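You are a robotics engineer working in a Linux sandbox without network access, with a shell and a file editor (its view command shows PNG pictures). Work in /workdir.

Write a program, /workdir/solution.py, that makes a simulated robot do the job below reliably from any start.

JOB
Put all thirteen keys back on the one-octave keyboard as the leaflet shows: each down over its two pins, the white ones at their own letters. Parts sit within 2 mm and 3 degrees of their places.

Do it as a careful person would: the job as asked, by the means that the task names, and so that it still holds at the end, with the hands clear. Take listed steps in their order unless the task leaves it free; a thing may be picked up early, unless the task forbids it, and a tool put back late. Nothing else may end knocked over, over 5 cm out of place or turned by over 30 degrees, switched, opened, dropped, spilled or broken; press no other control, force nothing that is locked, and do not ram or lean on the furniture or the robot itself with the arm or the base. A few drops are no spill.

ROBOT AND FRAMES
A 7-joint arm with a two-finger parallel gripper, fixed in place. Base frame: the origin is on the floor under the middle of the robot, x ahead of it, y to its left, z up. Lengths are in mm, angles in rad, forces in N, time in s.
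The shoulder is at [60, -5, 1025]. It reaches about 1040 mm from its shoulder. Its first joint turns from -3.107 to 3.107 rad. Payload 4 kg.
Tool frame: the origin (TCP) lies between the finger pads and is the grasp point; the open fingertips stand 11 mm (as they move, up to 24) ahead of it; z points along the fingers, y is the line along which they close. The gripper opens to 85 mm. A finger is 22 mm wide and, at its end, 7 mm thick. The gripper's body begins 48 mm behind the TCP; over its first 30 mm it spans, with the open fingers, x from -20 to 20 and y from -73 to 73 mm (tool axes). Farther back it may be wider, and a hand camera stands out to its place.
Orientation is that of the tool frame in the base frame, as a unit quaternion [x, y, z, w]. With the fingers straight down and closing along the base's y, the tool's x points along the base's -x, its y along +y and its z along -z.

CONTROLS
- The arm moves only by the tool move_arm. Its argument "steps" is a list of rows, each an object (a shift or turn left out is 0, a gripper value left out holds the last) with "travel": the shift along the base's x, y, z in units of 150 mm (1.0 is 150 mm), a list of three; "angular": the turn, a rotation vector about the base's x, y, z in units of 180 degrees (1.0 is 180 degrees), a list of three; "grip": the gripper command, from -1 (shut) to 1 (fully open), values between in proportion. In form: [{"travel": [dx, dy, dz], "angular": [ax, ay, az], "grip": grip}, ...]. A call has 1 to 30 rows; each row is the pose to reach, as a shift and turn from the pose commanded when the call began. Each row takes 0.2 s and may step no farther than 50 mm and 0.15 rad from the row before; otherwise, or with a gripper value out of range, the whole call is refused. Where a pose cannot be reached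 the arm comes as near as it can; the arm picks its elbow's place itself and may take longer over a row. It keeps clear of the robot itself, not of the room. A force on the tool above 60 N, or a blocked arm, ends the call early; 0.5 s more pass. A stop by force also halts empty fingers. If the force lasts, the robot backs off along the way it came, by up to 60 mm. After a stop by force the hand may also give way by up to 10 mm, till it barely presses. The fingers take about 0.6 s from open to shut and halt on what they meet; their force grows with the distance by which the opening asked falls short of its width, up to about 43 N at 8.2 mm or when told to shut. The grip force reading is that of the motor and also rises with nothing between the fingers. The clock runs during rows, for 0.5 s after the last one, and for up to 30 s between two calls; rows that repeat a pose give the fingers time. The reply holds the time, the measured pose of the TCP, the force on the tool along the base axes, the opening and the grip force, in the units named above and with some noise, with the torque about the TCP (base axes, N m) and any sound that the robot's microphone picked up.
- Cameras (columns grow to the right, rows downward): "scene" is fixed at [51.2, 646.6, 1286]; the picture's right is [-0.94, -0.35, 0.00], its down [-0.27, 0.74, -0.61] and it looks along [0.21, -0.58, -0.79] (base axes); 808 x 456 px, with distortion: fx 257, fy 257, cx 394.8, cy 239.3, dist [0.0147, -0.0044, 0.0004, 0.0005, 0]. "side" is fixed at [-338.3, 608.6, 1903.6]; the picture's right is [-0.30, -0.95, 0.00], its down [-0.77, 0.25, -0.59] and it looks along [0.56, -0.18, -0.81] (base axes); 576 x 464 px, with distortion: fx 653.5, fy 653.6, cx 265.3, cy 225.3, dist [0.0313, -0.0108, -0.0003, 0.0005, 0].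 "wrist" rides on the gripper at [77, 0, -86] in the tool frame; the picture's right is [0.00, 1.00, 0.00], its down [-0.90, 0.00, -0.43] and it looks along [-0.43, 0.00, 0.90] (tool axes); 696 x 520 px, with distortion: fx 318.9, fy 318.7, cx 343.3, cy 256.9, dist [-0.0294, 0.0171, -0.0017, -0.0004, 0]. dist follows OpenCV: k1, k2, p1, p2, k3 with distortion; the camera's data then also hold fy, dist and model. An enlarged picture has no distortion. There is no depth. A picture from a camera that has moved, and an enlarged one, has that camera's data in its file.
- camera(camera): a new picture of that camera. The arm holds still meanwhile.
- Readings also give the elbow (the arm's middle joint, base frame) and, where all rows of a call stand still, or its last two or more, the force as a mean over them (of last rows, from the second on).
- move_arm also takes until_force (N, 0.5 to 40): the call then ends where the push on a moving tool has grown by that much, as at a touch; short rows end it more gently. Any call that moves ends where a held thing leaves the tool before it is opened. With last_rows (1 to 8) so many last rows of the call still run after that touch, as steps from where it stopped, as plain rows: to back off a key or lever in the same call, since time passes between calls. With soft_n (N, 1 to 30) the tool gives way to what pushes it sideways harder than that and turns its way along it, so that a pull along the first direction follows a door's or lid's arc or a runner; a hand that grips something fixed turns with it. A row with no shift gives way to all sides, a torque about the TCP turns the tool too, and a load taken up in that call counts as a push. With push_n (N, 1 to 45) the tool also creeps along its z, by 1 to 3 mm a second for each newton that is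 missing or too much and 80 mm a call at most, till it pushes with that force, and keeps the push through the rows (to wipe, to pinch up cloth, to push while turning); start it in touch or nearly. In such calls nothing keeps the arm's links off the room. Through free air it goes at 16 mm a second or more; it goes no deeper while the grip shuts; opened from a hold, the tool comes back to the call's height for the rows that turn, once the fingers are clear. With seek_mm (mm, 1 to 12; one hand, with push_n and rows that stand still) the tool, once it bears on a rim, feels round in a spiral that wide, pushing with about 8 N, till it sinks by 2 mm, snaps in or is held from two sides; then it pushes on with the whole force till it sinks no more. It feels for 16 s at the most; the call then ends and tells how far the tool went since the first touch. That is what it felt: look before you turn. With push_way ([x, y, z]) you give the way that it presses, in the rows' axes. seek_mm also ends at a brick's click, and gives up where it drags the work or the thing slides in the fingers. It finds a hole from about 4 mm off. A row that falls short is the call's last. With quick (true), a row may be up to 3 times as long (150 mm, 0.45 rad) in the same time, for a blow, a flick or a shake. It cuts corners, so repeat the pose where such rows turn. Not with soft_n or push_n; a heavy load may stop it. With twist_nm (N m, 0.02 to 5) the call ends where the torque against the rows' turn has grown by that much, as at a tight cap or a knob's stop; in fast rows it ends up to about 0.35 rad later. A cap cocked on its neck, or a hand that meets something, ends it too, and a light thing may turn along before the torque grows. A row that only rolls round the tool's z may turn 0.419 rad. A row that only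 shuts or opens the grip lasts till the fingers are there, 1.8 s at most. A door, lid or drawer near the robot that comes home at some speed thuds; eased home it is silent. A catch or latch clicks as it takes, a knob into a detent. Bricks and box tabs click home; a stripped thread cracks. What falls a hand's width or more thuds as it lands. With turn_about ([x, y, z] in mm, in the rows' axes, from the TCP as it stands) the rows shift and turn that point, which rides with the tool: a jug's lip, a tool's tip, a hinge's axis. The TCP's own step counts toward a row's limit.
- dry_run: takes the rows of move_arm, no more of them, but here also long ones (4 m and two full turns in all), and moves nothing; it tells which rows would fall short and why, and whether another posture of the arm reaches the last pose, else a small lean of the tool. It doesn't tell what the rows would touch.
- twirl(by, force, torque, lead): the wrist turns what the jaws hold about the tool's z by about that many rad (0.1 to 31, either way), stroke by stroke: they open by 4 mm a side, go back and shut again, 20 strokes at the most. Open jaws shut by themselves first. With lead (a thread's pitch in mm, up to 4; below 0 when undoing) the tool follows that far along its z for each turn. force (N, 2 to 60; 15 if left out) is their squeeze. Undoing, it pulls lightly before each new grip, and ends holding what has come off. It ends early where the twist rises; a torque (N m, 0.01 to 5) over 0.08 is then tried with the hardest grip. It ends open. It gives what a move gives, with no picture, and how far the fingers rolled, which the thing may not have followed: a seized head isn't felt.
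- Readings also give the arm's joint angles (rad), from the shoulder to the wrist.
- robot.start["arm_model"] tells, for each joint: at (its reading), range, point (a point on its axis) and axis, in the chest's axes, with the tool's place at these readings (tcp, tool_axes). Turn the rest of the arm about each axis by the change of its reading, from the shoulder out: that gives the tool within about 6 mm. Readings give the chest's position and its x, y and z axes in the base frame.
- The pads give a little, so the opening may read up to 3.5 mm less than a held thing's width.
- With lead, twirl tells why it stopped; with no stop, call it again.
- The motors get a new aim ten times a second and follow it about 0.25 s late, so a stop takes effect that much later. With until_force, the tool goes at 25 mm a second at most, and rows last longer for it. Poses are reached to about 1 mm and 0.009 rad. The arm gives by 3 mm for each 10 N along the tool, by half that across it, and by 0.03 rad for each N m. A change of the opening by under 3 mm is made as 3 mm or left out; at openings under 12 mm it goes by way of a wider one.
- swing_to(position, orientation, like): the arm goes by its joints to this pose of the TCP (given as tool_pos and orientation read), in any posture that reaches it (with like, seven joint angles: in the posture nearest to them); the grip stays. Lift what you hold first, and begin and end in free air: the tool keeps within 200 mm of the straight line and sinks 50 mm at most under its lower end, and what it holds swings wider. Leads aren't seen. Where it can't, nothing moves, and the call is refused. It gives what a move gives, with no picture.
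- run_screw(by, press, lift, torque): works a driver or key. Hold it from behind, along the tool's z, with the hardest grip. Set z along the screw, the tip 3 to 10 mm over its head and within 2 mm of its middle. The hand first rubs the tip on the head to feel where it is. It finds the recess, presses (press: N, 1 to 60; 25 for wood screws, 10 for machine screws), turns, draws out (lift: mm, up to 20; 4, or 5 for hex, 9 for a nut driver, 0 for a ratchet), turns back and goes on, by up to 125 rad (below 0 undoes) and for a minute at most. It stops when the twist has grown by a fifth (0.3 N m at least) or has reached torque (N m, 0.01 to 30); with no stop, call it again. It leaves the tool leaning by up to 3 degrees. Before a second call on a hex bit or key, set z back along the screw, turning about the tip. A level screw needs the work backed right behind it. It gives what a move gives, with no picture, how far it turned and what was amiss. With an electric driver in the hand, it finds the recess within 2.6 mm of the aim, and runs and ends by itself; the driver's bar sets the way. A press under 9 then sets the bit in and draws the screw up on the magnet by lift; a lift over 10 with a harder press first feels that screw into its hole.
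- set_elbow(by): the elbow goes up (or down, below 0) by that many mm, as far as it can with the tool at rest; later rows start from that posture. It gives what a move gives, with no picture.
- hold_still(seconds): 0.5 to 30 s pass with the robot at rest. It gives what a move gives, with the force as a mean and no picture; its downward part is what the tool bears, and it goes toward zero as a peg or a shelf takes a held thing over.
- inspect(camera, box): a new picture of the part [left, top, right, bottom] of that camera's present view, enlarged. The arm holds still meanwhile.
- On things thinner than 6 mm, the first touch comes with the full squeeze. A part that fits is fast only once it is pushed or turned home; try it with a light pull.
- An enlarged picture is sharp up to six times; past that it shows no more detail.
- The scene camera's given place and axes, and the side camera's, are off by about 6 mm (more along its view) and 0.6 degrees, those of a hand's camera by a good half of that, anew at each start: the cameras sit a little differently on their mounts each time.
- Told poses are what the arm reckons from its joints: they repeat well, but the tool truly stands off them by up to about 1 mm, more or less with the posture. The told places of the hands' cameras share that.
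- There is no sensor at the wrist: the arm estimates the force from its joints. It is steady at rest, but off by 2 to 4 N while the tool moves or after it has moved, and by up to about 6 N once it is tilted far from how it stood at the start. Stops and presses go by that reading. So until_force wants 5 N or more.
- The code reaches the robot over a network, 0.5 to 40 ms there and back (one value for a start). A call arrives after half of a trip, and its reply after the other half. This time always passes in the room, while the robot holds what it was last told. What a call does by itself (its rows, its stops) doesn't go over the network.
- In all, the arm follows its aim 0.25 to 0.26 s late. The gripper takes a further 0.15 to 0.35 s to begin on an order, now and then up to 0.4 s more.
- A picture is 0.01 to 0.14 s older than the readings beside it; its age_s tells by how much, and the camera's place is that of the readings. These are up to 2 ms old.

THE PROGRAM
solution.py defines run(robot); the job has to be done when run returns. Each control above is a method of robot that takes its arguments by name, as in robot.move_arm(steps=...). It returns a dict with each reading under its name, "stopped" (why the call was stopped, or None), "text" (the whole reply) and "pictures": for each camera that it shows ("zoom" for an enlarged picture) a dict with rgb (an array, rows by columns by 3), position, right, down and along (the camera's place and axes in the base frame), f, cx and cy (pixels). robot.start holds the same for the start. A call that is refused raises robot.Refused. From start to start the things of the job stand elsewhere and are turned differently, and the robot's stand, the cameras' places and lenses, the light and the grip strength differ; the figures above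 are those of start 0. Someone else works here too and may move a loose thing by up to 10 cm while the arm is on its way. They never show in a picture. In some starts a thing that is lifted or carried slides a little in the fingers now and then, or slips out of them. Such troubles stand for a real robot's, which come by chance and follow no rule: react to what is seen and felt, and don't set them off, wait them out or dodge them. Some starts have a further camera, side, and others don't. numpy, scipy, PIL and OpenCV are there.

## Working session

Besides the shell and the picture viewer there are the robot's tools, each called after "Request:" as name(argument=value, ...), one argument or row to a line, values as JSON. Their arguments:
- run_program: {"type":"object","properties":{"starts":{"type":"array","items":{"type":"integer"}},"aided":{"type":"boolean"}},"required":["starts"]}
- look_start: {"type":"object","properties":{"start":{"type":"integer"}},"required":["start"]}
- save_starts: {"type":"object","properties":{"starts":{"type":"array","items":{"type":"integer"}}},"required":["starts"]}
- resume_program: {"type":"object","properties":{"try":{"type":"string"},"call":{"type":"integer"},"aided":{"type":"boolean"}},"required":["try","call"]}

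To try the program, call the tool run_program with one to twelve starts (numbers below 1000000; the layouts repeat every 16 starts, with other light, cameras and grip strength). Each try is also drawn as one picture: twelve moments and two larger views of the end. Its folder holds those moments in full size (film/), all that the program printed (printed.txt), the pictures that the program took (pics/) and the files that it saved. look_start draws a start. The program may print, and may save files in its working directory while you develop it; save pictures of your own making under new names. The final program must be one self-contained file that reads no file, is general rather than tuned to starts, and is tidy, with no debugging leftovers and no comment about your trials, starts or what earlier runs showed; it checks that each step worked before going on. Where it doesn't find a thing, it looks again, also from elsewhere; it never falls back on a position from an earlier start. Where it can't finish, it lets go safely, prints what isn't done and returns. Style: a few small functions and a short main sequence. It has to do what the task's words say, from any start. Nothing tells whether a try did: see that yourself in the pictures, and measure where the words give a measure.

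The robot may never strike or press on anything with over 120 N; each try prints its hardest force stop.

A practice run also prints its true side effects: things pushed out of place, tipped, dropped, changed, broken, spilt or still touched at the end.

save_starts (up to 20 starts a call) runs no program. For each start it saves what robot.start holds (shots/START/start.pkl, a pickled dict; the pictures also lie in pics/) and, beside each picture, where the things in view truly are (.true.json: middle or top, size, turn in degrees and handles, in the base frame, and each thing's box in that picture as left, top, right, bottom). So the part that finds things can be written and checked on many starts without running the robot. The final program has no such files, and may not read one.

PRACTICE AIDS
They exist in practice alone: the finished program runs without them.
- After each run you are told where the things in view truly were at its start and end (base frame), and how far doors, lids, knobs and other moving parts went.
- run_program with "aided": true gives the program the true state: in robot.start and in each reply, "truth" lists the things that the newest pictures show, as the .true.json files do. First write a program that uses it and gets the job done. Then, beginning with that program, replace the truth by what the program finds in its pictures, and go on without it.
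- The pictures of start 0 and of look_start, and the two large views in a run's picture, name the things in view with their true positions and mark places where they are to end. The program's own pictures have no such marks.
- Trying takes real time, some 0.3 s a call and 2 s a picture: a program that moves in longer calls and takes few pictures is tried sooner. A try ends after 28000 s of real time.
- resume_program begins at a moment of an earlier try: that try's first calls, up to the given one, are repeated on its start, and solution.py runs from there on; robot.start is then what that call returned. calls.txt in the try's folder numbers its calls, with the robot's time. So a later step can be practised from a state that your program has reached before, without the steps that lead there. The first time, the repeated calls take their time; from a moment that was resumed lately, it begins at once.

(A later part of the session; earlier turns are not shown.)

```bash
cd /workdir; ls; wc -l src/*.py; cat src/a_parts.py src/b_vision.py
```

```text
build.sh
dev
old
pics
runs
shots
solution.py
src
start0
tr.py
  251 src/a_parts.py
  241 src/b_vision.py
  128 src/c_arm.py
  265 src/d_bench.py
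  270 src/e_job.py
 1155 total
"""Puts the thirteen keys back on the one-octave keyboard, in the leaflet's order.

Parts are located by fitting their edges to the hand camera's pictures.
Poses are 4 x 4 matrices; lengths are in mm and angles in rad.
"""
from contextlib import suppress
from dataclasses import dataclass
from functools import lru_cache, partial
from itertools import cycle, product
from statistics import median_low

import cv2
import numpy as np
from numpy.linalg import inv, norm
from scipy.optimize import least_squares
from scipy.spatial import ConvexHull
from scipy.spatial.transform import Rotation

X, Y, Z = np.eye(3)


# ---------------------------------------------------------------- poses

def pose(shift=(0, 0, 0), turn=(0, 0, 0)):
    out = np.eye(4)
    out[:3, :3] = Rotation.from_rotvec(turn).as_matrix()
    out[:3, 3] = shift
    return out


def turn_about(point, turn):
    return pose(point, turn) @ pose(-point)


def apply(at, points):
    return np.asarray(points) @ at[:3, :3].T + at[:3, 3]


def offset(a, b):
    """The shift and turn from pose a to pose b, in a's axes."""
    step = inv(a) @ b
    return np.r_[step[:3, 3], Rotation.from_matrix(step[:3, :3]).as_rotvec()]


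def unit(v):
    return v / np.maximum(norm(v, axis=-1, keepdims=True), 1e-9)


def wrap(angle):
    return (angle + np.pi) % (2 * np.pi) - np.pi


def bearing(v):
    return np.arctan2(v[1], v[0])


def levelled(at, height):
    return pose((*at[:2, 3], height), (bearing(at[:3, 1]) - np.pi / 2) * Z)


def swing(a, b):
    """The shortest turn from direction a to direction b."""
    axis = np.cross(a, b)
    return unit(axis) * np.arctan2(norm(axis), a @ b)


# ---------------------------------------------------------------- the parts' shapes

# The chassis frame: origin under its middle, x from low to high notes, y toward the letters.
BED = 20.0
NOTES = ("C", "C#", "D", "D#", "E", "F", "F#", "G", "G#", "A", "A#", "B", "high C")
WHITES = [note for note in NOTES if "#" not in note]
BLACKS = [note for note in NOTES if "#" in note]
TAIL_X = dict(zip(NOTES, (-86.75, -72.75, -58.75, -44.75, -30.75, -16.82, -3.38,
                          10.06, 23.5, 36.94, 50.38, 63.82, 82.25)))
HEAD_X = dict(zip(WHITES, (np.arange(8) - 3.5) * 23.5))
TAIL_WIDTH = dict(zip(WHITES, (13.3, 13.3, 13.3, 12.15, 12.15, 12.15, 12.15, 22.3)))
PIN_TIPS = [*((x, 40, 36) for x in TAIL_X.values()), *((x, -63, 30.5) for x in HEAD_X.values()),
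            *((TAIL_X[note], -18, 30.5) for note in BLACKS)]
LETTER_HUE = dict(zip(WHITES, (0, 24, 52, 118, 182, 224, 282, 0)))

# A point on an edge: its direction, the normals and tones of the faces to its left and right,
# and, for the outline of a pin, the pin's radius.
EDGE = np.dtype([("at", float, 3), ("along", float, 3), ("faces", float, (2, 3)),
                 ("tones", float, 2), ("radius", float)])


@dataclass(eq=False)
class Shape:
    edges: np.ndarray
    solids: list  # convex pieces, as the planes that bound them


def solid(points):
    return np.unique(ConvexHull(np.array(list(points))).equations.round(6), axis=0)


def block(xs, ys, zs):
    return solid(product(xs, ys, zs))


def moved(solids, at):
    back = inv(at)
    return [planes @ back for planes in solids]


def distances(points, solids):
    """For each point, a lower bound on its distance from the nearest solid; below 0 inside one."""
    return np.min([(points @ planes[:, :3].T + planes[:, 3]).max(axis=-1) for planes in solids], axis=0, initial=np.inf)


def line(a, b, faces, tones, radius=0.0):
    a, b = np.array(a, float), np.array(b, float)
    count = int(1.8 * np.sqrt(max(norm(b - a) - 1.5, 0)))
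    return np.array([(a + (b - a) * (i + 1) / (count + 1), unit(b - a), faces, tones, radius)
                     for i in range(count)], EDGE)


def ring(centre, radius, tones, count, slants=(0, 0)):
    """A level circle; slants are the angles by which the faces inside and outside it lean outward."""
    spokes = [np.cos(a) * X + np.sin(a) * Y for a in np.arange(count) * 2 * np.pi / count]
    return np.array([(centre + radius * s, np.cross(Z, s), [np.cos(a) * Z + np.sin(a) * s for a in slants], tones, 0)
                     for s in spokes], EDGE)


def pin(x, y, top):
    foot, shoulder, dull = (x, y, BED), (x, y, top - 4), (-2, -2)
    return np.concatenate([line(foot, shoulder, (Z, Z), (0, -2), -1.96), line(foot, shoulder, (Z, Z), (-2, 0), 1.96),
                           ring(foot, 1.96, dull, 8, (np.pi / 2, np.pi)), ring(shoulder, 1.96, dull, 8, (1.2, np.pi / 2)),
                           ring((x, y, top), 0.5, dull, 8, (0, 1.2))])


def prism(foot, top, tone):
    """The edges between two level outlines that run anticlockwise."""
    count = len(foot)
    walls = [unit(np.cross(foot[(i + 1) % count] - foot[i], top[i] - foot[i])) for i in range(count)]
    edges = []
    for i, wall in enumerate(walls):
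        j = (i + 1) % count
        edges += [line(top[i], top[j], (Z, wall), tone), line(foot[i], foot[j], (wall, -Z), tone)]
        if wall.any() and walls[i - 1].any():
            edges.append(line(foot[i], top[i], (walls[i - 1], wall), tone))
    return np.concatenate(edges)


def oblong(x0, x1, y0, y1, z):
    return np.array([(x0, y0, z), (x1, y0, z), (x1, y1, z), (x0, y1, z)], float)


def chassis_shapes():
    """The chassis by its rounded outline, and by its sharp marks: letter discs and pins."""
    frame = [(-124.5, 124.5, 54.5, 91.5, 33.5), (-124.5, -96, -91.5, 54, 23.5), (96, 124.5, -91.5, 54, 23.5)]
    solids = [block(b[:2], b[2:4], (0, b[4])) for b in frame] + [block((-96, 96), (-90, 55), (0, BED))]
    outline = [prism(oblong(*b[:4], 0), oblong(*b), 0) for b in frame]
    marks = [ring((x, 72, 34.6), 7.5, (1, 0), 24) for x in HEAD_X.values()]
    marks += [pin(*tip) for tip in PIN_TIPS]
    return Shape(np.concatenate(outline), solids), Shape(np.concatenate(marks), solids)


def white_shape(note):
    head, tail, top = HEAD_X[note] - TAIL_X[note], TAIL_WIDTH[note] / 2, 8.9
    left, right = head - 11.15, head + 11.15
    plan = np.array([(left, -69.9), (right, -69.9), (right, -20), (tail, -20),
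                     (tail, 69.9), (-tail, 69.9), (-tail, -20), (left, -20)]).round(1)
    edges = [prism(np.c_[plan, [-top] * 8], np.c_[plan, [top] * 8], 1),
             ring((head, -53, 9.25), 7.5, (0, 1), 24), ring((0, 58.05, top), 2.27, (0, 1), 16)]
    return Shape(np.concatenate(edges), [block((left, right), (-69.9, -20), (-top, top)),
                                         block((-tail, tail), (-69.9, 69.9), (-top, top))])


def black_shape():
    foot, waist = oblong(-5.6, 5.6, -43.9, 43.9, -14.9), oblong(-5.6, 5.6, -43.9, 43.9, 3.9)
    cap, crown = oblong(-5.6, 5.6, -43.9, 22, 3.9), oblong(-4.6, 4.6, -37.7, 21.6, 14.9)
    upper = prism(cap, crown, -1)
    edges = [prism(foot, waist, -1), upper[upper["at"][:, 2] > 4], ring((0, 32, 3.9), 2.3, (-2, -1), 16)]
    edges = np.concatenate(edges)
    seam = (abs(edges["at"][:, 2] - 3.9) < 0.01) & (abs(edges["at"][:, 1] + 11) < 32.8)
    return Shape(edges[~seam], [solid([*foot, *waist]), solid([*(cap - Z), *crown])])


def fingertip_shape():
    """The open fingers' tips in the tool frame, as the hand camera sees them."""
    edges = []
    for side in (1, -1):
        corners = [(11, 49, 11), (11, 43, 11)], [(8, 42.5, 11), (-8, 42.5, 11)], [(-11, 42.5, 8), (-11, 42.5, -20)]
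        edges += [line(*(np.array(ends) * (1, side, 1) + (0.55, -0.1, -0.5))[::side], (-Z, -Z), (-1, 0)) for ends in corners]
    return Shape(np.concatenate(edges), [])


def tip_ahead(opening):
    """How far the fingertips stand ahead of the TCP; they swing on an arc."""
    return np.sqrt(57.0 ** 2 - (opening / 2 - 6) ** 2) - 32.8


def gripper_solids(opening):
    tip, pad = tip_ahead(opening), opening / 2
    solids = [block((-20, 20), (-75, 75), (-80, -50))]
    for side in (1, -1):
        solids.append(block((-12, 12.5), (side * (pad - 0.6), side * (pad + 15)), (tip - 39, tip + 1)))
        solids.append(block((-19, 19), (side * (pad + 1), side * 75), (-80, tip - 46)))
        solids.append(block((-13, 13), (side * (pad + 1), side * (pad + 25)), (tip - 50, tip - 30)))
    return solids


def hand_points(opening):
    """Points on the fingers, the gripper's body and the camera, in the tool frame."""
    fingers = [(x, side * (opening / 2 + out * (7 + 0.2 * back)), tip_ahead(opening) - back) for x, side, out, back
               in product(np.linspace(-11, 11, 7), (1, -1), (0, 0.5, 1), (0, 5, 10, 20, 30, 40))]
    return np.array([*fingers, *product((-20, 20), np.linspace(-73, 73, 9), [-48]),
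                     *product((-40, 60, 100), np.linspace(-45, 45, 5), [-78])])


OUTLINE, MARKS = chassis_shapes()
PINS = [block((x - 2, x + 2), (y - 2, y + 2), (BED, top)) for x, y, top in PIN_TIPS]
FINGERTIPS = fingertip_shape()
BLACK_KEY = black_shape()
SHAPE = {note: white_shape(note) if note in WHITES else BLACK_KEY for note in NOTES}
# A key's frame lies in the middle of its shank; HALF is half the shank's size.
HALF = {note: np.array((TAIL_WIDTH[note] / 2, 70, 9) if note in WHITES else (5.75, 44, 15)) for note in NOTES}
SEAT = {note: pose((TAIL_X[note], 52 - HALF[note][1], BED + HALF[note][2])) for note in NOTES}


@lru_cache
def keyboard_shape(*notes):
    """The chassis' marks together with the keys of those notes, in their seats."""
    edges, solids = [MARKS.edges], list(MARKS.solids)
    for note in notes:
        edges.append(SHAPE[note].edges.copy())
        edges[-1]["at"] += SEAT[note][:3, 3]
        solids += moved(SHAPE[note].solids, SEAT[note])
    return Shape(np.concatenate(edges), solids)


@dataclass(eq=False)
class Key:
    """A key, and how well its last picture bears its pose out. Any black key does for any black note."""
    note: str
    at: np.ndarray
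    score: float = 0.0
    view: object = None

    @property
    def points(self):
        return apply(self.at, SHAPE[self.note].edges["at"])

    @property
    def solids(self):
        return moved(SHAPE[self.note].solids, self.at)

    def seen_from(self, frame):
        return Key(self.note, inv(frame) @ self.at, self.score)


# ---------------------------------------------------------------- seeing

CHANCE = np.random.default_rng(0)
# The freedom of a fit: how far a pose may be off along and about its own axes.
LEVEL = (20, 20, 20, 0.003, 0.003, 0.1)
TUMBLED = (8, 8, 8, 0.14, 0.5, 0.14)
GRAZING = 0.12  # glossy faces seen more flatly than this only mirror their background


class View:
    """A picture without distortion, with its camera's pose and the solids that block its sight."""

    def __init__(self, picture, at=None, blinds=()):
        self.f, self.centre = picture["f"], np.array([picture["cx"], picture["cy"]])
        self.lens = np.array([[self.f, 0, picture["cx"]], [0, self.f, picture["cy"]], [0, 0, 1]])
        rgb = np.ascontiguousarray(picture["rgb"])
        if picture.get("dist") is not None:
            rgb = cv2.undistort(rgb, self.lens, np.array(picture["dist"], float))
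        self.rgb = cv2.GaussianBlur(rgb.astype(np.float32), (0, 0), 0.7)
        self.size = np.array(rgb.shape[1::-1])
        axes = Rotation.from_matrix(np.c_[picture["right"], picture["down"], picture["along"]])
        self.at = pose(picture["position"], axes.as_rotvec()) if at is None else at
        self.blinds = list(blinds)

    def scale(self, at):
        return self.f / norm(self.at[:3, 3] - at[:3, 3])

    def pixels(self, points):
        seen = apply(inv(self.at), points)
        return seen[..., :2] / np.maximum(seen[..., 2:], 1) * self.f + self.centre

    def shows(self, points, solids=()):
        pixels = self.pixels(points)
        shown = ((pixels > 4) & (pixels < self.size - 5)).all(axis=1)
        for planes in [*self.blinds, *solids]:
            height = points @ planes[:, :3].T + planes[:, 3] + 0.2
            climb = (self.at[:3, 3] - points) @ planes[:, :3].T + 1e-9
            crossing = -height / climb
            shown &= np.where(climb < 0, crossing, 0).max(axis=1) >= np.where(climb > 0, crossing, 1).min(axis=1)
        return shown

    def colours(self, pixels, quality=cv2.INTER_CUBIC):
        return cv2.remap(self.rgb, pixels.astype(np.float32), None, quality, borderMode=cv2.BORDER_REPLICATE)


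def edges_in_sight(view, shape, at, solids):
    """The edge points that the view shows, with their normals in the picture, the change in
    lightness to be expected along these, and how far they move along them with the pose."""
    edges, eye = shape.edges, apply(inv(at), view.at[:3, 3])
    sight = unit(eye - edges["at"])
    right = np.cross(edges["along"], sight)
    points = edges["at"] + unit(right) * edges["radius"][:, None]
    facing = (edges["faces"] * sight[:, None]).sum(axis=2) > GRAZING
    light = facing * (edges["tones"] + 0.5 * (edges["faces"] @ at[2, :3]) * (edges["tones"] != 0))
    dull_crease = facing.all(axis=1) & (edges["tones"] < -1).all(axis=1)
    used = facing.any(axis=1) & ~dull_crease & (norm(right, axis=1) > 0.45)
    used &= view.shows(apply(at, points), [*moved(shape.solids, at), *solids])
    points, rises = points[used], np.round(2 * (light[used, 1] - light[used, 0]))
    pixels = view.pixels(apply(at, points))
    flow = np.stack([view.pixels(apply(at, points + 0.01 * axis)) - pixels for axis in (X, Y, Z)], axis=2) / 0.01
    normals = unit(np.einsum("nij,nj->ni", flow, edges["along"][used]))[:, ::-1] * (-1, 1)
    pull = np.einsum("ni,nij->nj", normals, flow)
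    return points, normals, rises, np.c_[pull, np.cross(points, pull)]


def nearest_steps(view, pixels, normals, rises, span):
    """How far along each normal the likeliest step in colour lies, and how clear it is from 0 to 1."""
    ticks = np.arange(-np.ceil(span) - 1, np.ceil(span) + 1.1, 0.5)
    across = pixels[:, None] + ticks[:, None] * normals[:, None]
    aside = (normals[:, ::-1] * (1.5, -1.5))[:, None]
    profile = sum(view.colours(across + k * aside) for k in (-1, 0, 1)) / 3
    slope = profile[:, 2:] - profile[:, :-2]
    steep = norm(slope, axis=2)
    before, here, after = steep[:, :-2], steep[:, 1:-1], steep[:, 2:]
    contrast = here * ((here >= before) & (here > after)) / (norm(profile[:, 2:-2], axis=2) + 40)
    expected = np.where(slope[:, 1:-1].sum(axis=2) * rises[:, None] < 0, 0.25, 1)
    best = np.arange(len(pixels)), (contrast * expected * np.exp(-(ticks[2:-2] / span) ** 2)).argmax(axis=1)
    fine = 0.25 * (before - after)[best] / np.minimum((before - 2 * here + after)[best], -1e-6)
    return ticks[2:-2][best[1]] + fine.clip(-0.5, 0.5), ((contrast[best] - 0.015) / 0.03).clip(0, 1)


def match_edges(view, shape, at, span, solids):
    points, normals, rises, slopes = edges_in_sight(view, shape, at, solids)
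    if not len(points):
        return rises, rises, slopes
    return *nearest_steps(view, view.pixels(apply(at, points)), normals, rises, span), slopes


def fit(views, shape, guess, error, freedom, solids=()):
    """Refines a pose that is up to error mm off.

    Returns the pose and the share of the edges in sight that most of the pictures bear out.
    """
    at, stiffness = guess, 1 / np.square(freedom)
    scales = [view.scale(guess) for view in views]
    for reach in error * np.array([1, 1, 0.6, 0.35, 0.2, 0.1, 0]):
        spans = [max(reach * scale, 2.5) for scale in scales]
        matches = [match_edges(view, shape, at, span, solids) for view, span in zip(views, spans)]
        misses, weights, slopes = map(np.concatenate, zip(*matches))
        counts = [len(match[0]) for match in matches]
        if min(counts) < 25:
            return guess, 0.0
        step, drift = np.zeros(6), offset(guess, at)
        for slack in max(spans) * np.array([1, 0.5, 0.25, 0.15, 0.15]):
            trust = weights / (slack ** 2 + (misses - slopes @ step) ** 2) / 4
            step = np.linalg.solve((slopes.T * trust) @ slopes + np.diag(stiffness),
                                   (slopes.T * trust) @ misses - stiffness * drift)
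        at = at @ pose(step[:3], step[3:])
    support = weights * (abs(misses - slopes @ step) < max(0.7, 0.3 * max(scales)))
    return at, median_low(part.mean() for part in np.split(support, np.cumsum(counts)[:-1]))


def slide_onto(view, shape, guess, solids=()):
    """Of many level shifts and turns of the guess, the one that puts most edges on steps in colour."""
    points, normals, rises, _ = (part[::2] for part in edges_in_sight(view, shape, guess, solids))
    if len(points) < 12:
        return guess
    shifts = np.array(list(product(np.linspace(-12, 12, 11), np.linspace(-12, 12, 11), [0])))
    turned = [turn_about(guess[:3, 3], turn * Z) @ guess for turn in np.linspace(-0.18, 0.18, 9)]
    pixels = view.pixels(np.concatenate([apply(at, points) + shifts[:, None] for at in turned]))
    left, right = (view.colours(pixels + side * view.scale(guess) * normals, cv2.INTER_LINEAR) for side in (-1.6, 1.6))
    step = (right - left) / (right + left + 40)
    support = np.tanh(2 * abs(step).sum(axis=2)) * (step.sum(axis=2) * rises >= 0)
    turn, shift = divmod(support.mean(axis=1).argmax(), len(shifts))
    return pose(shifts[shift]) @ turned[turn]


def best_spots(view, feature, height, inside, outside, cell, turns, count):
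    """Level poses at which a feature is high in the inside boxes and low in the outside ones.

    Boxes are (x, y, width, length) on the plane at that height. Returns (contrast, pose), best first.
    """
    eye, look = view.at[:3, 3], view.at[:3, :3] @ inv(view.lens) @ (*view.size / 2, 1)
    half = int(min(1.15 * view.size[0] / 2 / view.f * (eye[2] - height), 900) / cell)
    middle = eye + look * (height - eye[2]) / min(look[2], -0.5)
    grid = np.array([[cell, 0, -half * cell], [0, cell, -half * cell], [0, 0, 0], [0, 0, 1]])
    found = []
    for turn in turns:
        plane = pose((*middle[:2], height), turn * Z)
        plan = cv2.warpPerspective(feature, view.lens @ (inv(view.at) @ plane @ grid)[:3], (2 * half, 2 * half),
                                   flags=cv2.INTER_LINEAR | cv2.WARP_INVERSE_MAP, borderMode=cv2.BORDER_REPLICATE)
        high, low = ([np.roll(cv2.blur(plan, (int(w / cell) | 1, int(l / cell) | 1)),
                              (-round(y / cell), -round(x / cell)), (0, 1)) for x, y, w, l in boxes]
                     for boxes in (inside, outside))
        contrast = 0.7 * (np.min(high, 0) - np.max(low, 0)) + 0.3 * (np.mean(high, 0) - np.mean(low, 0))
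        rows, columns = np.nonzero((contrast == cv2.dilate(contrast, np.ones((9, 9)))) & (contrast > 0.05))
        points = apply(plane, np.c_[columns - half, rows - half, 0 * rows] * cell)
        shown = view.shows(points)
        found += [(value, point, turn) for value, point in zip(contrast[rows, columns][shown], points[shown])]
    spots = []
    for value, point, turn in sorted(found, key=lambda spot: -spot[0]):
        if len(spots) < count and all(norm(point - at[:3, 3]) > 25 for _, at in spots):
            spots.append((value, pose(point, turn * Z)))
    return spots


def spot_chassis(view, heights):
    """The best match for the chassis' red frame, as (contrast, rough pose)."""
    red, green, blue = np.log(view.rgb + 10).transpose(2, 0, 1)
    redness = (2.5 * (red - green - abs(green - blue))).clip(0, 1)
    inside = [(-110, -20, 22, 135), (110, -20, 22, 135), (-70, 73, 105, 32), (70, 73, 105, 32)]
    outside = [(0, -25, 165, 120), (-142, 0, 20, 180), (142, 0, 20, 180), (0, 112, 240, 20), (0, -108, 240, 20)]
    spots = [spot for height in heights if height < view.at[2, 3] - 150
             for spot in best_spots(view, redness, height + 25, inside, outside, 7, np.arange(48) * np.pi / 24, 1)]
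    contrast, at = max(spots, key=lambda spot: spot[0], default=(0, np.eye(4)))
    return contrast, at @ pose(-25 * Z)


def key_colour(view, note):
    """High where a picture is light, for a white key, or dark and without colour, for a black one."""
    least, most = view.rgb.min(axis=2), view.rgb.max(axis=2)
    return np.log(least + most + 20) if note in WHITES else -np.log(3 * most - 2 * least + 20)


def changes(view, earlier, plane):
    """High where a picture differs from an earlier one that was taken from about the same place."""
    corners = apply(plane, oblong(-100, 100, -100, 100, 0))
    warp = cv2.getPerspectiveTransform(*(one.pixels(corners).astype(np.float32) for one in (earlier, view)))
    before = cv2.warpPerspective(earlier.rgb, warp, view.size.tolist(), borderMode=cv2.BORDER_REPLICATE)
    ratio = np.log((view.rgb + 20) / (before + 20))
    changed = (8 * abs(ratio - np.median(ratio, axis=(0, 1))).max(axis=2) - 0.5).clip(0, 1)
    return cv2.morphologyEx(cv2.medianBlur(changed, 3), cv2.MORPH_CLOSE, np.ones((15, 15)))


def spot_bars(view, feature, note, height, count):
    """Rough poses of bars of that key's size in which a feature is high."""
    long = HALF[note][1]
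    inside = [(0, y * long, 9, 0.38 * long) for y in np.linspace(-0.76, 0.76, 5)]
    outside = [(x, 0, 6, 1.8 * long) for x in (-24, 24)] + [(0, y, 12, 6) for y in (-long - 12, long + 12)]
    return [at for _, at in best_spots(view, feature, height, inside, outside, 2, np.arange(36) * np.pi / 36, count)]


def wrong_letter(view, note, at):
    """From 0 to 1: how far the colour of a white key's letter disc is from that note's."""
    spots = apply(at, ring((HEAD_X[note] - TAIL_X[note], -53, 9.25), 6.2, (0, 0), 16)["at"])
    spots = spots[view.shows(spots, moved(SHAPE[note].solids, at))]
    if len(spots) < 8 or unit(view.at[:3, 3] - at[:3, 3]) @ at[:3, 2] < 0.4:
        return 0.0
    colour = np.median(view.colours(view.pixels(spots)[None]), axis=1, keepdims=True) / 255
    hue, saturation, _ = cv2.cvtColor(colour, cv2.COLOR_RGB2HSV)[0, 0]
    return 1.0 if saturation < 0.15 else min(abs(wrap(np.radians(hue - LETTER_HUE[note]))), 1.0)


def seen_through(key, shape, at):
    """The share of a shape's edges that a key ought to hide, but that its picture shows all the same."""
    view, points, scale = key.view, apply(at, shape.edges["at"]), key.view.scale(key.at)
    behind = view.shows(points) & ~view.shows(points, [planes + (0, 0, 0, 1.2) for planes in key.solids])
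    misses, weights, _ = match_edges(view, Shape(shape.edges[behind], shape.solids), at, max(scale, 2.5), [])
    return np.sum(weights * (abs(misses) < max(0.6 * scale, 0.7))) / (len(misses) + 3)


def fit_key(views, guess, error, freedom, solids=()):
    at, score = fit(views, SHAPE[guess.note], guess.at, error, freedom, solids)
    if guess.note in WHITES:
        score -= 0.25 * wrong_letter(views[-1], guess.note, at)
    return Key(guess.note, at, score, views[-1])


def ranked(keys):
    return sorted(keys, key=lambda key: -key.score)


def best(keys):
    return ranked(keys)[0]


def hunt(measure, guesses, effort):
    """Fits a key from each guess and then, until one fits well, from half turns and chance variations of the best fits."""
    keys = [measure(guess, 4) for guess in guesses]
    for count in (16, 8, 4, 2, 2):
        leader = best(keys)
        keys += [measure(Key(leader.note, leader.at @ pose(turn=np.pi * axis)), 3) for axis in (X, Y, Z)]
        keys = ranked(keys)[:count]
        if keys[0].score > 0.8:
            break
        for i in np.arange(effort) % len(keys):
            varied = keys[i].at @ pose(*np.split(CHANCE.normal(0, TUMBLED) / 2, 2))
            keys[i] = best([keys[i], measure(Key(keys[i].note, varied), 2)])
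    return best(keys)
```

```bash
cd /workdir; cat src/c_arm.py src/d_bench.py
```

```text
# ---------------------------------------------------------------- moving

WIDE_OPEN = 85.0
FROM_ABOVE = pose(turn=np.pi * unit(X + Y))  # the tool over a key: closing across it, the camera over its tail


class Trouble(Exception):
    """A step did not work."""


class Missing(Trouble):
    """A key was not found in a search of the whole bench."""


class Arm:
    def __init__(self, robot):
        self.robot, self.state = robot, robot.start
        model = robot.start["arm_model"]
        shoulder, elbow, wrist = np.array(model["point"])[[1, 3, 5]]
        self.shoulder = shoulder + robot.start["chest position"]
        self.span = norm(elbow - shoulder) + norm(wrist - elbow)
        self.wrist = -norm(model["tcp"] - wrist) * Z
        self.camera = View(robot.start["pictures"]["wrist"])
        self.camera.at = inv(self.tool) @ self.camera.at
        self.aim, self.readings = self.tool, 1  # the commanded pose, averaged from so many readings
        self.load = None  # the key in the fingers, in the tool frame

    @property
    def tool(self):
        return pose(self.state["tool_pos"], Rotation.from_quat(self.state["orientation"]).as_rotvec())

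    @property
    def opening(self):
        return self.state["gripper_width"]

    @property
    def wrist_flipped(self):
        return self.state["joint angles"][5] * self.robot.start["joint angles"][5] < 0

    @property
    def load_solids(self):
        return moved(self.load.solids, self.tool) if self.load else []

    def holding_at(self, at):
        """The tool pose that brings the held key to that pose."""
        return at @ inv(self.load.at)

    def outward(self, point):
        return unit((point - self.shoulder) * (1, 1, 0))

    def reaches(self, tool):
        return norm(apply(tool, self.wrist) - self.shoulder) < self.span - 15

    def leaned(self, tool):
        """That pose, leaning about the fingertips as far as it takes to be in reach."""
        tips = apply(tool, 24 * Z)
        for lean in np.arange(0, 0.7, 0.02):
            leaning = turn_about(tips, lean * np.cross(self.outward(tips), Z)) @ tool
            if self.reaches(leaning):
                break
        return leaning

    def path(self, goal, pace):
        """Tool poses along a straight line, rolling the way that the last joint allows."""
        start = self.aim
        lean = swing(start[:3, 2], goal[:3, 2])
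        roll = offset(pose(turn=lean) @ start, goal)[5]
        sweep = wrap(bearing(self.outward(goal[:3, 3])) - bearing(self.outward(start[:3, 3])))
        last_joint = self.state["joint angles"][6] - roll - sweep
        if abs(last_joint) > 3.3:
            roll += 2 * np.pi * np.sign(last_joint)
        shift = goal[:3, 3] - start[:3, 3]
        count = int(max(norm(shift) / pace, np.hypot(norm(lean), roll) / 0.14)) + 1
        return [pose(shift * t) @ turn_about(start[:3, 3], lean * t) @ start @ pose(turn=roll * t * Z)
                for t in np.arange(1, count + 1) / count]

    def move(self, goal, pace=35, **options):
        """Goes to a tool pose by rows of that length; false if the arm was stopped or fell short."""
        path = self.path(goal, pace)
        for part in (path[first:first + 28] for first in range(0, len(path), 28)):
            rows = [{"travel": ((at[:3, 3] - self.aim[:3, 3]) / 150).tolist(),
                     "angular": (self.aim[:3, :3] @ offset(self.aim, at)[3:] / np.pi).tolist()} for at in part]
            self.state = self.robot.move_arm(steps=rows + rows[-1:], **options)
            miss = offset(part[-1], self.tool)
            self.readings = min(self.readings + 1, 5) if norm(miss[:3]) < 1.8 and not self.state["stopped"] else 1
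            self.aim = part[-1] @ pose(*np.split(miss / self.readings, 2))
            if self.load and self.opening < 6:
                raise Trouble("it slipped out of the fingers")
            if self.state["stopped"] or norm(miss[:3]) > 5 or norm(miss[3:]) > 0.04:
                return False
        return True

    def unwind(self):
        """Swings back into the posture in which the arm began, high over the bench."""
        start = self.robot.start
        perch = start["tool_pos"] + 120 * Z
        self.move(self.leaned(pose(max(perch[2] - 150 - self.aim[2, 3], 0) * Z) @ self.aim))
        self.move(pose(perch - self.aim[:3, 3]) @ self.aim)
        if norm(self.tool[:3, 3] - perch) < 80:
            with suppress(self.robot.Refused):
                self.state = self.robot.swing_to(position=perch.tolist(), orientation=start["orientation"],
                                                 like=start["joint angles"])
                self.aim, self.readings = self.tool, 1

    def grip(self, opening):
        self.state = self.robot.move_arm(steps=[{"grip": min(2 * opening / WIDE_OPEN - 1, 1)}] * 3)

    def look(self, points=None):
        """A picture from the hand camera, enlarged round the given points."""
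        low, high = np.zeros(2), self.camera.size
        if points is not None:
            pixels = self.camera.pixels(apply(inv(self.tool), points)).clip(low, high)
            size = high * np.clip(((np.ptp(pixels, axis=0) + 40) / high).max(), 0.25, 1)
            low = ((pixels.min(axis=0) + pixels.max(axis=0) - size) / 2).clip(0, high - size)
            high = low + size
        reply = self.robot.inspect(camera="wrist", box=[int(v) for v in (*low, *high)])
        return View(reply["pictures"]["zoom"], self.tool @ self.camera.at, moved(gripper_solids(self.opening), self.tool))

    def over(self, point, distance, heading=0.0, lean=0.24):
        """The tool pose that shows a point from above; at heading 0 the camera is on the tool's far side."""
        out = self.outward(point)
        tool = pose(turn=lean * np.cross(out, Z)) @ pose(turn=(bearing(out) + heading) * Z) @ pose(turn=np.pi * X)
        tool[:3, 3] = point - apply(tool @ self.camera.at, distance * unit(Z - 0.22 * Y))
        while not self.reaches(pose(10 * out) @ tool) and norm((tool[:3, 3] - self.shoulder)[:2]) > 400:
            tool[:3, 3] -= 10 * out
        return tool


# ---------------------------------------------------------------- knowing where things are

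# Where to look for keys: aside of and beyond the chassis, as seen from the robot, and the camera's heading.
STATIONS = ((-270, -60, 0), (-270, 90, 0), (270, -60, 0), (270, 90, 0), (420, -90, 0.7), (170, 0, -1.2),
            (0, -80, 0), (0, 60, 0), (-170, 0, 1.2), (-420, -90, -0.7))


class Bench:
    """The chassis, the notes seated in it and the loose keys, as last seen."""

    def __init__(self, arm):
        self.arm, self.chassis = arm, None
        self.seated, self.loose = [], []
        self.places = []  # level places on the mat, where keys have lain
        self.lost = None  # where a key was last known that is there no more
        self.earlier = None  # the last picture of the keyboard in good order
        self.tour = cycle(STATIONS)

    @property
    def mat(self):
        return self.chassis[2, 3]

    @property
    def keyboard(self):
        return Shape(MARKS.edges, keyboard_shape(*self.seated).solids)

    @property
    def to_do(self):
        return [note for note in WHITES + BLACKS if note not in self.seated]

    def off_keyboard(self, at):
        """How far a pose lies beside the chassis; below 0 over it."""
        return (abs(offset(self.chassis, at)[:2]) - (125, 92)).max()

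    def seat(self, note):
        return Key(note, self.chassis @ SEAT[note])

    def solids(self, near, pins=False):
        solids = moved(self.keyboard.solids + PINS * pins, self.chassis) + [s for key in self.loose for s in key.solids]
        table = np.array([[0, 0, 1, 8 - self.mat]])
        return [table] + [planes for planes in solids if distances(near[:3, 3], [planes]) < (180 if pins else 100)]

    def room(self, tool, opening):
        """How far the hand would be from the nearest thing."""
        return distances(apply(tool, hand_points(opening)), self.solids(tool, pins=True)).min()

    def lacking(self, notes):
        """Those of the notes for which no key is seated or known."""
        spare, lacking = [SHAPE[key.note] for key in self.loose], []
        for note in (note for note in notes if note not in self.seated):
            if SHAPE[note] in spare:
                spare.remove(SHAPE[note])
            else:
                lacking.append(note)
        return lacking

    def travel(self, goal, keys=()):
        """Goes up, across and down, so that the hand and its load pass over all that is known and those keys."""
        arm = self.arm
        points = np.r_[hand_points(20), arm.load.points] if arm.load else hand_points(20)
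        tops = [key.points[:, 2].max() for key in [*keys, *self.loose, *map(self.seat, self.seated)]]
        for attempt in range(3):
            cruise = max([self.mat + 42, *tops]) + 15 - min((points @ at[2, :3]).min() for at in arm.path(goal, 35))
            way = [pose((cruise - at[2, 3]) * Z) @ at for at in (arm.aim, goal) if at[2, 3] < cruise - 4]
            if all(arm.move(arm.leaned(at)) for at in [*way, goal]):
                return
            if attempt or arm.state["stopped"]:
                arm.unwind()
        raise Trouble("the arm was held up on its way")

    def sight_chassis(self, view, guess, tilt=0.003):
        rough, _ = fit([view], OUTLINE, slide_onto(view, OUTLINE, guess), 8, LEVEL)
        keyboard, hidden = self.keyboard, self.arm.load_solids
        return fit([view], keyboard, slide_onto(view, keyboard, rough, hidden), 3, (20, 20, 20, tilt, tilt, 0.1), hidden)

    def find_chassis(self, pictures):
        """Looks closely wherever the pictures suggest the chassis, and then all round the robot."""
        arm, known = self.arm, self.chassis is not None
        heights = [self.mat] if known else np.arange(600, 951, 30)
        spots = sorted((spot_chassis(View(picture), heights) for picture in pictures), key=lambda spot: -spot[0])
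        leads = [self.chassis[:3, 3]] if known else []
        leads += [at[:3, 3] for contrast, at in spots if contrast > 0.38]
        leads += [apply(pose((*arm.shoulder[:2], 800), turn * Z), 520 * X) for turn in (0, 0.6, 1.2, 0.3, -0.6, -1.2)]
        for lead in leads:
            (self.travel if known else arm.move)(arm.over(lead, 380))
            view = arm.look()
            _, guess = spot_chassis(view, heights)
            if not known:
                _, guess = spot_chassis(view, guess[2, 3] + np.arange(-20, 21, 10))
            at, score = self.sight_chassis(view, guess)
            if score > 0.6:
                self.chassis = levelled(at, self.mat if known else at[2, 3])
                return
        raise Trouble("the chassis is not to be seen")

    def chassis_in_place(self, view):
        """Checks the chassis in a close picture; if it has been moved, finds it again."""
        at, score = fit([view], self.keyboard, self.chassis, 3, (3, 3, 1, 0.003, 0.003, 0.02), self.arm.load_solids)
        if score > 0.6:
            self.chassis = levelled(at, self.mat)
        else:
            self.find_chassis(self.arm.robot.camera(camera="scene")["pictures"].values())
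        return score > 0.6

    def calibrate(self):
        """Finds how the hand camera truly sits, from its own fingertips and the chassis seen from several sides."""
        arm, sightings, own_views = self.arm, [], []
        for distance, heading, lean in ((235, 1.5, 0.25), (250, 0, 0), (290, 0, 0.4), (250, -0.7, 0.1), (235, -1.5, 0.25)):
            self.travel(arm.over(apply(self.chassis, 25 * Z), distance, heading, lean))
            view = arm.look()
            at, score = self.sight_chassis(view, self.chassis, tilt=0.1)
            if score > 0.65:
                sightings.append((arm.tool, inv(view.at) @ at))
            view.at, view.blinds = arm.camera.at, []
            own_views.append(view)
        tips, score = fit(own_views, FINGERTIPS, np.eye(4), 8, (8, 8, 8, 1e-4, 1e-4, 1e-4))
        corners, between_tips = oblong(-90, 90, -60, 70, 30), (8, 0, 6)

        def poses(x):
            return arm.camera.at @ pose(x[:3], x[3:6]), self.chassis @ pose(x[6:9], x[9] * Z)

        def misfit(x):
            mount, chassis = poses(x)
            gaps = [apply(tool @ mount @ seen, corners) - apply(chassis, corners) for tool, seen in sightings]
            tip_gap = apply(mount @ inv(arm.camera.at) @ tips, between_tips) - between_tips
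            return np.r_[np.ravel(gaps), 3 * (score > 0.6) * tip_gap]

        result = least_squares(misfit, np.zeros(10))
        good = len(sightings) >= 4 and result.fun.std() < 1
        if good:
            arm.camera.at, self.chassis = poses(result.x)
        return good

    def resting(self, spot, note):
        """The pose of the underside of a key-long bar that has come to rest at that spot."""
        along, heights = np.linspace(-1, 1, 36) * HALF[note][1], np.arange(0, 60, 2)
        lattice = np.array(list(product((-4, 0, 4), along, heights))).reshape(3, len(along), -1, 3)
        base = levelled(spot, self.mat)
        ground = (heights * (distances(apply(base, lattice), self.solids(base, pins=True)) < 0.5)).max(axis=(0, 2))
        height, pitch = min(((ground - along * np.tan(pitch)).max(), pitch) for pitch in np.linspace(-0.5, 0.5, 21))
        return base @ pose(height * Z, pitch * X)

    def guesses(self, spot, notes, faces):
        """The ways in which keys for these notes might lie at a spot, with any of so many faces up."""
        rest = self.resting(spot, notes[0])
        turns = [pose(turn=turn * Z) @ pose(turn=2 * np.pi * face / faces * Y) for turn in (0, np.pi) for face in range(faces)]
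        return [Key(note, rest @ pose(abs(turn[2, :3]) @ HALF[note] * Z) @ turn) for note, turn in product(notes, turns)]

    def measure(self, views, guess, error):
        """Fits a loose key to pictures. It can neither lie inside another thing nor let the keyboard show through."""
        solids = self.solids(guess.at)
        key = fit_key(views, guess, error, TUMBLED, solids)
        key.score -= 1.5 * max(seen_through(key, keyboard_shape(*self.seated), self.chassis) - 0.15, 0)
        key.score -= 0.1 * max(-3 - distances(key.points, solids).min(), 0)
        return key

    def recognise(self, view, guesses):
        """The best fit to the picture from these rough guesses."""
        solids = self.solids(guesses[0].at)
        slid = [Key(guess.note, slide_onto(view, SHAPE[guess.note], guess.at, solids)) for guess in guesses]
        return best(self.measure([view], guess, 4) for guess in slid)

    def add(self, key):
        self.loose.append(key)
        if key.note in WHITES and key.at[2, 2] > 0.995 and abs(key.points[:, 2].min() - self.mat) < 2.5:
            outward = key.at[:3, 1] @ self.arm.outward(key.at[:3, 3]) > 0
            self.places.append(levelled(key.at, self.mat) @ pose(turn=(0 if outward else np.pi) * Z))

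    def scan(self, view, colour, faces):
        """Adds the lacking keys of one colour that are plain to see beside the keyboard; returns doubtful ones."""
        def kinds():
            return self.lacking(colour)[:None if colour is WHITES else 1]

        def wanted(at):
            unclaimed = all(distances(at[:3, 3], key.solids) > 4 for key in self.loose)
            return kinds() and unclaimed and self.off_keyboard(at) > 0 and unit(view.at[:3, 3] - at[:3, 3])[2] > 0.7

        spots = filter(wanted, spot_bars(view, key_colour(view, colour[0]), colour[0], self.mat + 14, 25))
        rough = [self.recognise(view, self.guesses(spot, kinds()[:1] + kinds()[1:][-1:], faces)) for spot in spots]
        doubtful = []
        for key in ranked(rough)[:6]:
            if key.score > 0.35 and wanted(key.at):
                key = self.recognise(self.arm.look(key.points), self.guesses(key.at, kinds(), faces))
                if key.score > 0.8:
                    self.add(key)
                elif key.score > 0.45:
                    doubtful.append(key)
        return doubtful

    def second_look(self, key, faces):
        """Adds a doubtful key if a picture from elsewhere bears it out."""
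        arm, centre = self.arm, key.at[:3, 3]
        if SHAPE[key.note] in map(SHAPE.get, self.lacking(NOTES)) and distances(centre, self.solids(key.at)) > 2:
            aside = 110 * np.cross(Z, arm.outward(centre))
            self.travel(arm.over(centre + aside * np.sign(aside @ (centre - key.view.at[:3, 3])), 380))
            views = [key.view, arm.look(key.points)]
            key = hunt(partial(self.measure, views), [key, *self.guesses(key.at, [key.note], faces)], 12)
            if key.score > 0.55:
                self.add(key)

    def look_for(self, colours, faces):
        """Looks for lacking keys from where the hand is."""
        view = self.arm.look()
        for key in ranked([key for colour in colours for key in self.scan(view, colour, faces)]):
            self.second_look(key, faces)

    def beside_keyboard(self, side):
        """The tool pose that shows the whole keyboard from its low (-1) or high (1) side."""
        return self.chassis @ pose((65 * side, -10, 140)) @ FROM_ABOVE

    def search_keyboard(self, note):
        """Looks for a key that has fallen on the keyboard, where its picture has changed."""
        arm, side = self.arm, np.sign(offset(self.chassis, self.earlier.at)[0])
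        self.travel(self.earlier.at @ inv(arm.camera.at))
        view = arm.look()
        changed = changes(view, self.earlier, pose(35 * Z) @ self.chassis)
        spots = [at for at in spot_bars(view, changed, note, self.mat + 42, 4) if self.off_keyboard(at) < 15]
        if not spots:
            return
        region = apply(spots[0], oblong(-25, 25, -1.1, 1.1, 0) * (1, HALF[note][1], 1))
        views = [arm.look(region)]
        self.travel(self.beside_keyboard(-side))
        views.append(arm.look(region))

        def measure(guess, error):
            key = self.measure(views, guess, error)
            columns, rows = view.pixels(key.points).clip(0, view.size - 1).astype(int).T
            key.score -= max(0.7 - changed[rows, columns].mean(), 0)
            return key

        key = hunt(measure, self.guesses(spots[0], [note], 8), 96)
        if key.score > 0.35:
            self.add(key)

    def go_to_station(self):
        aside, beyond, heading = next(self.tour)
        out = self.arm.outward(self.chassis[:3, 3])
        self.travel(self.arm.over(self.chassis[:3, 3] + aside * np.cross(Z, out) + beyond * out, 360, heading))

    def survey(self):
        self.travel(self.beside_keyboard(1))
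        self.earlier = self.arm.look()
        for _ in range(4):
            self.go_to_station()
            self.look_for((WHITES, BLACKS), faces=1)

    def find(self, note):
        """A loose key for that note, the nearest to the keyboard; searches while one of its kind is lacking."""
        colour, kind = (WHITES, [note]) if note in WHITES else (BLACKS, BLACKS)
        lost, self.lost = self.chassis if self.lost is None else self.lost, None
        if self.lacking(kind) and self.off_keyboard(lost) < 90:
            self.search_keyboard(note)
        if self.lacking(kind):
            self.travel(self.arm.over(levelled(lost, self.mat)[:3, 3], 340))
            self.look_for([colour], faces=4)
        for _ in STATIONS:
            if self.lacking(kind):
                self.go_to_station()
                self.look_for([colour], faces=4)
        keys = [key for key in self.loose if SHAPE[key.note] is SHAPE[note]]
        if not keys:
            raise Missing("no key for it is to be seen")
        return min(keys, key=lambda key: self.off_keyboard(key.at) + 500 * key.at[2, 2])
```

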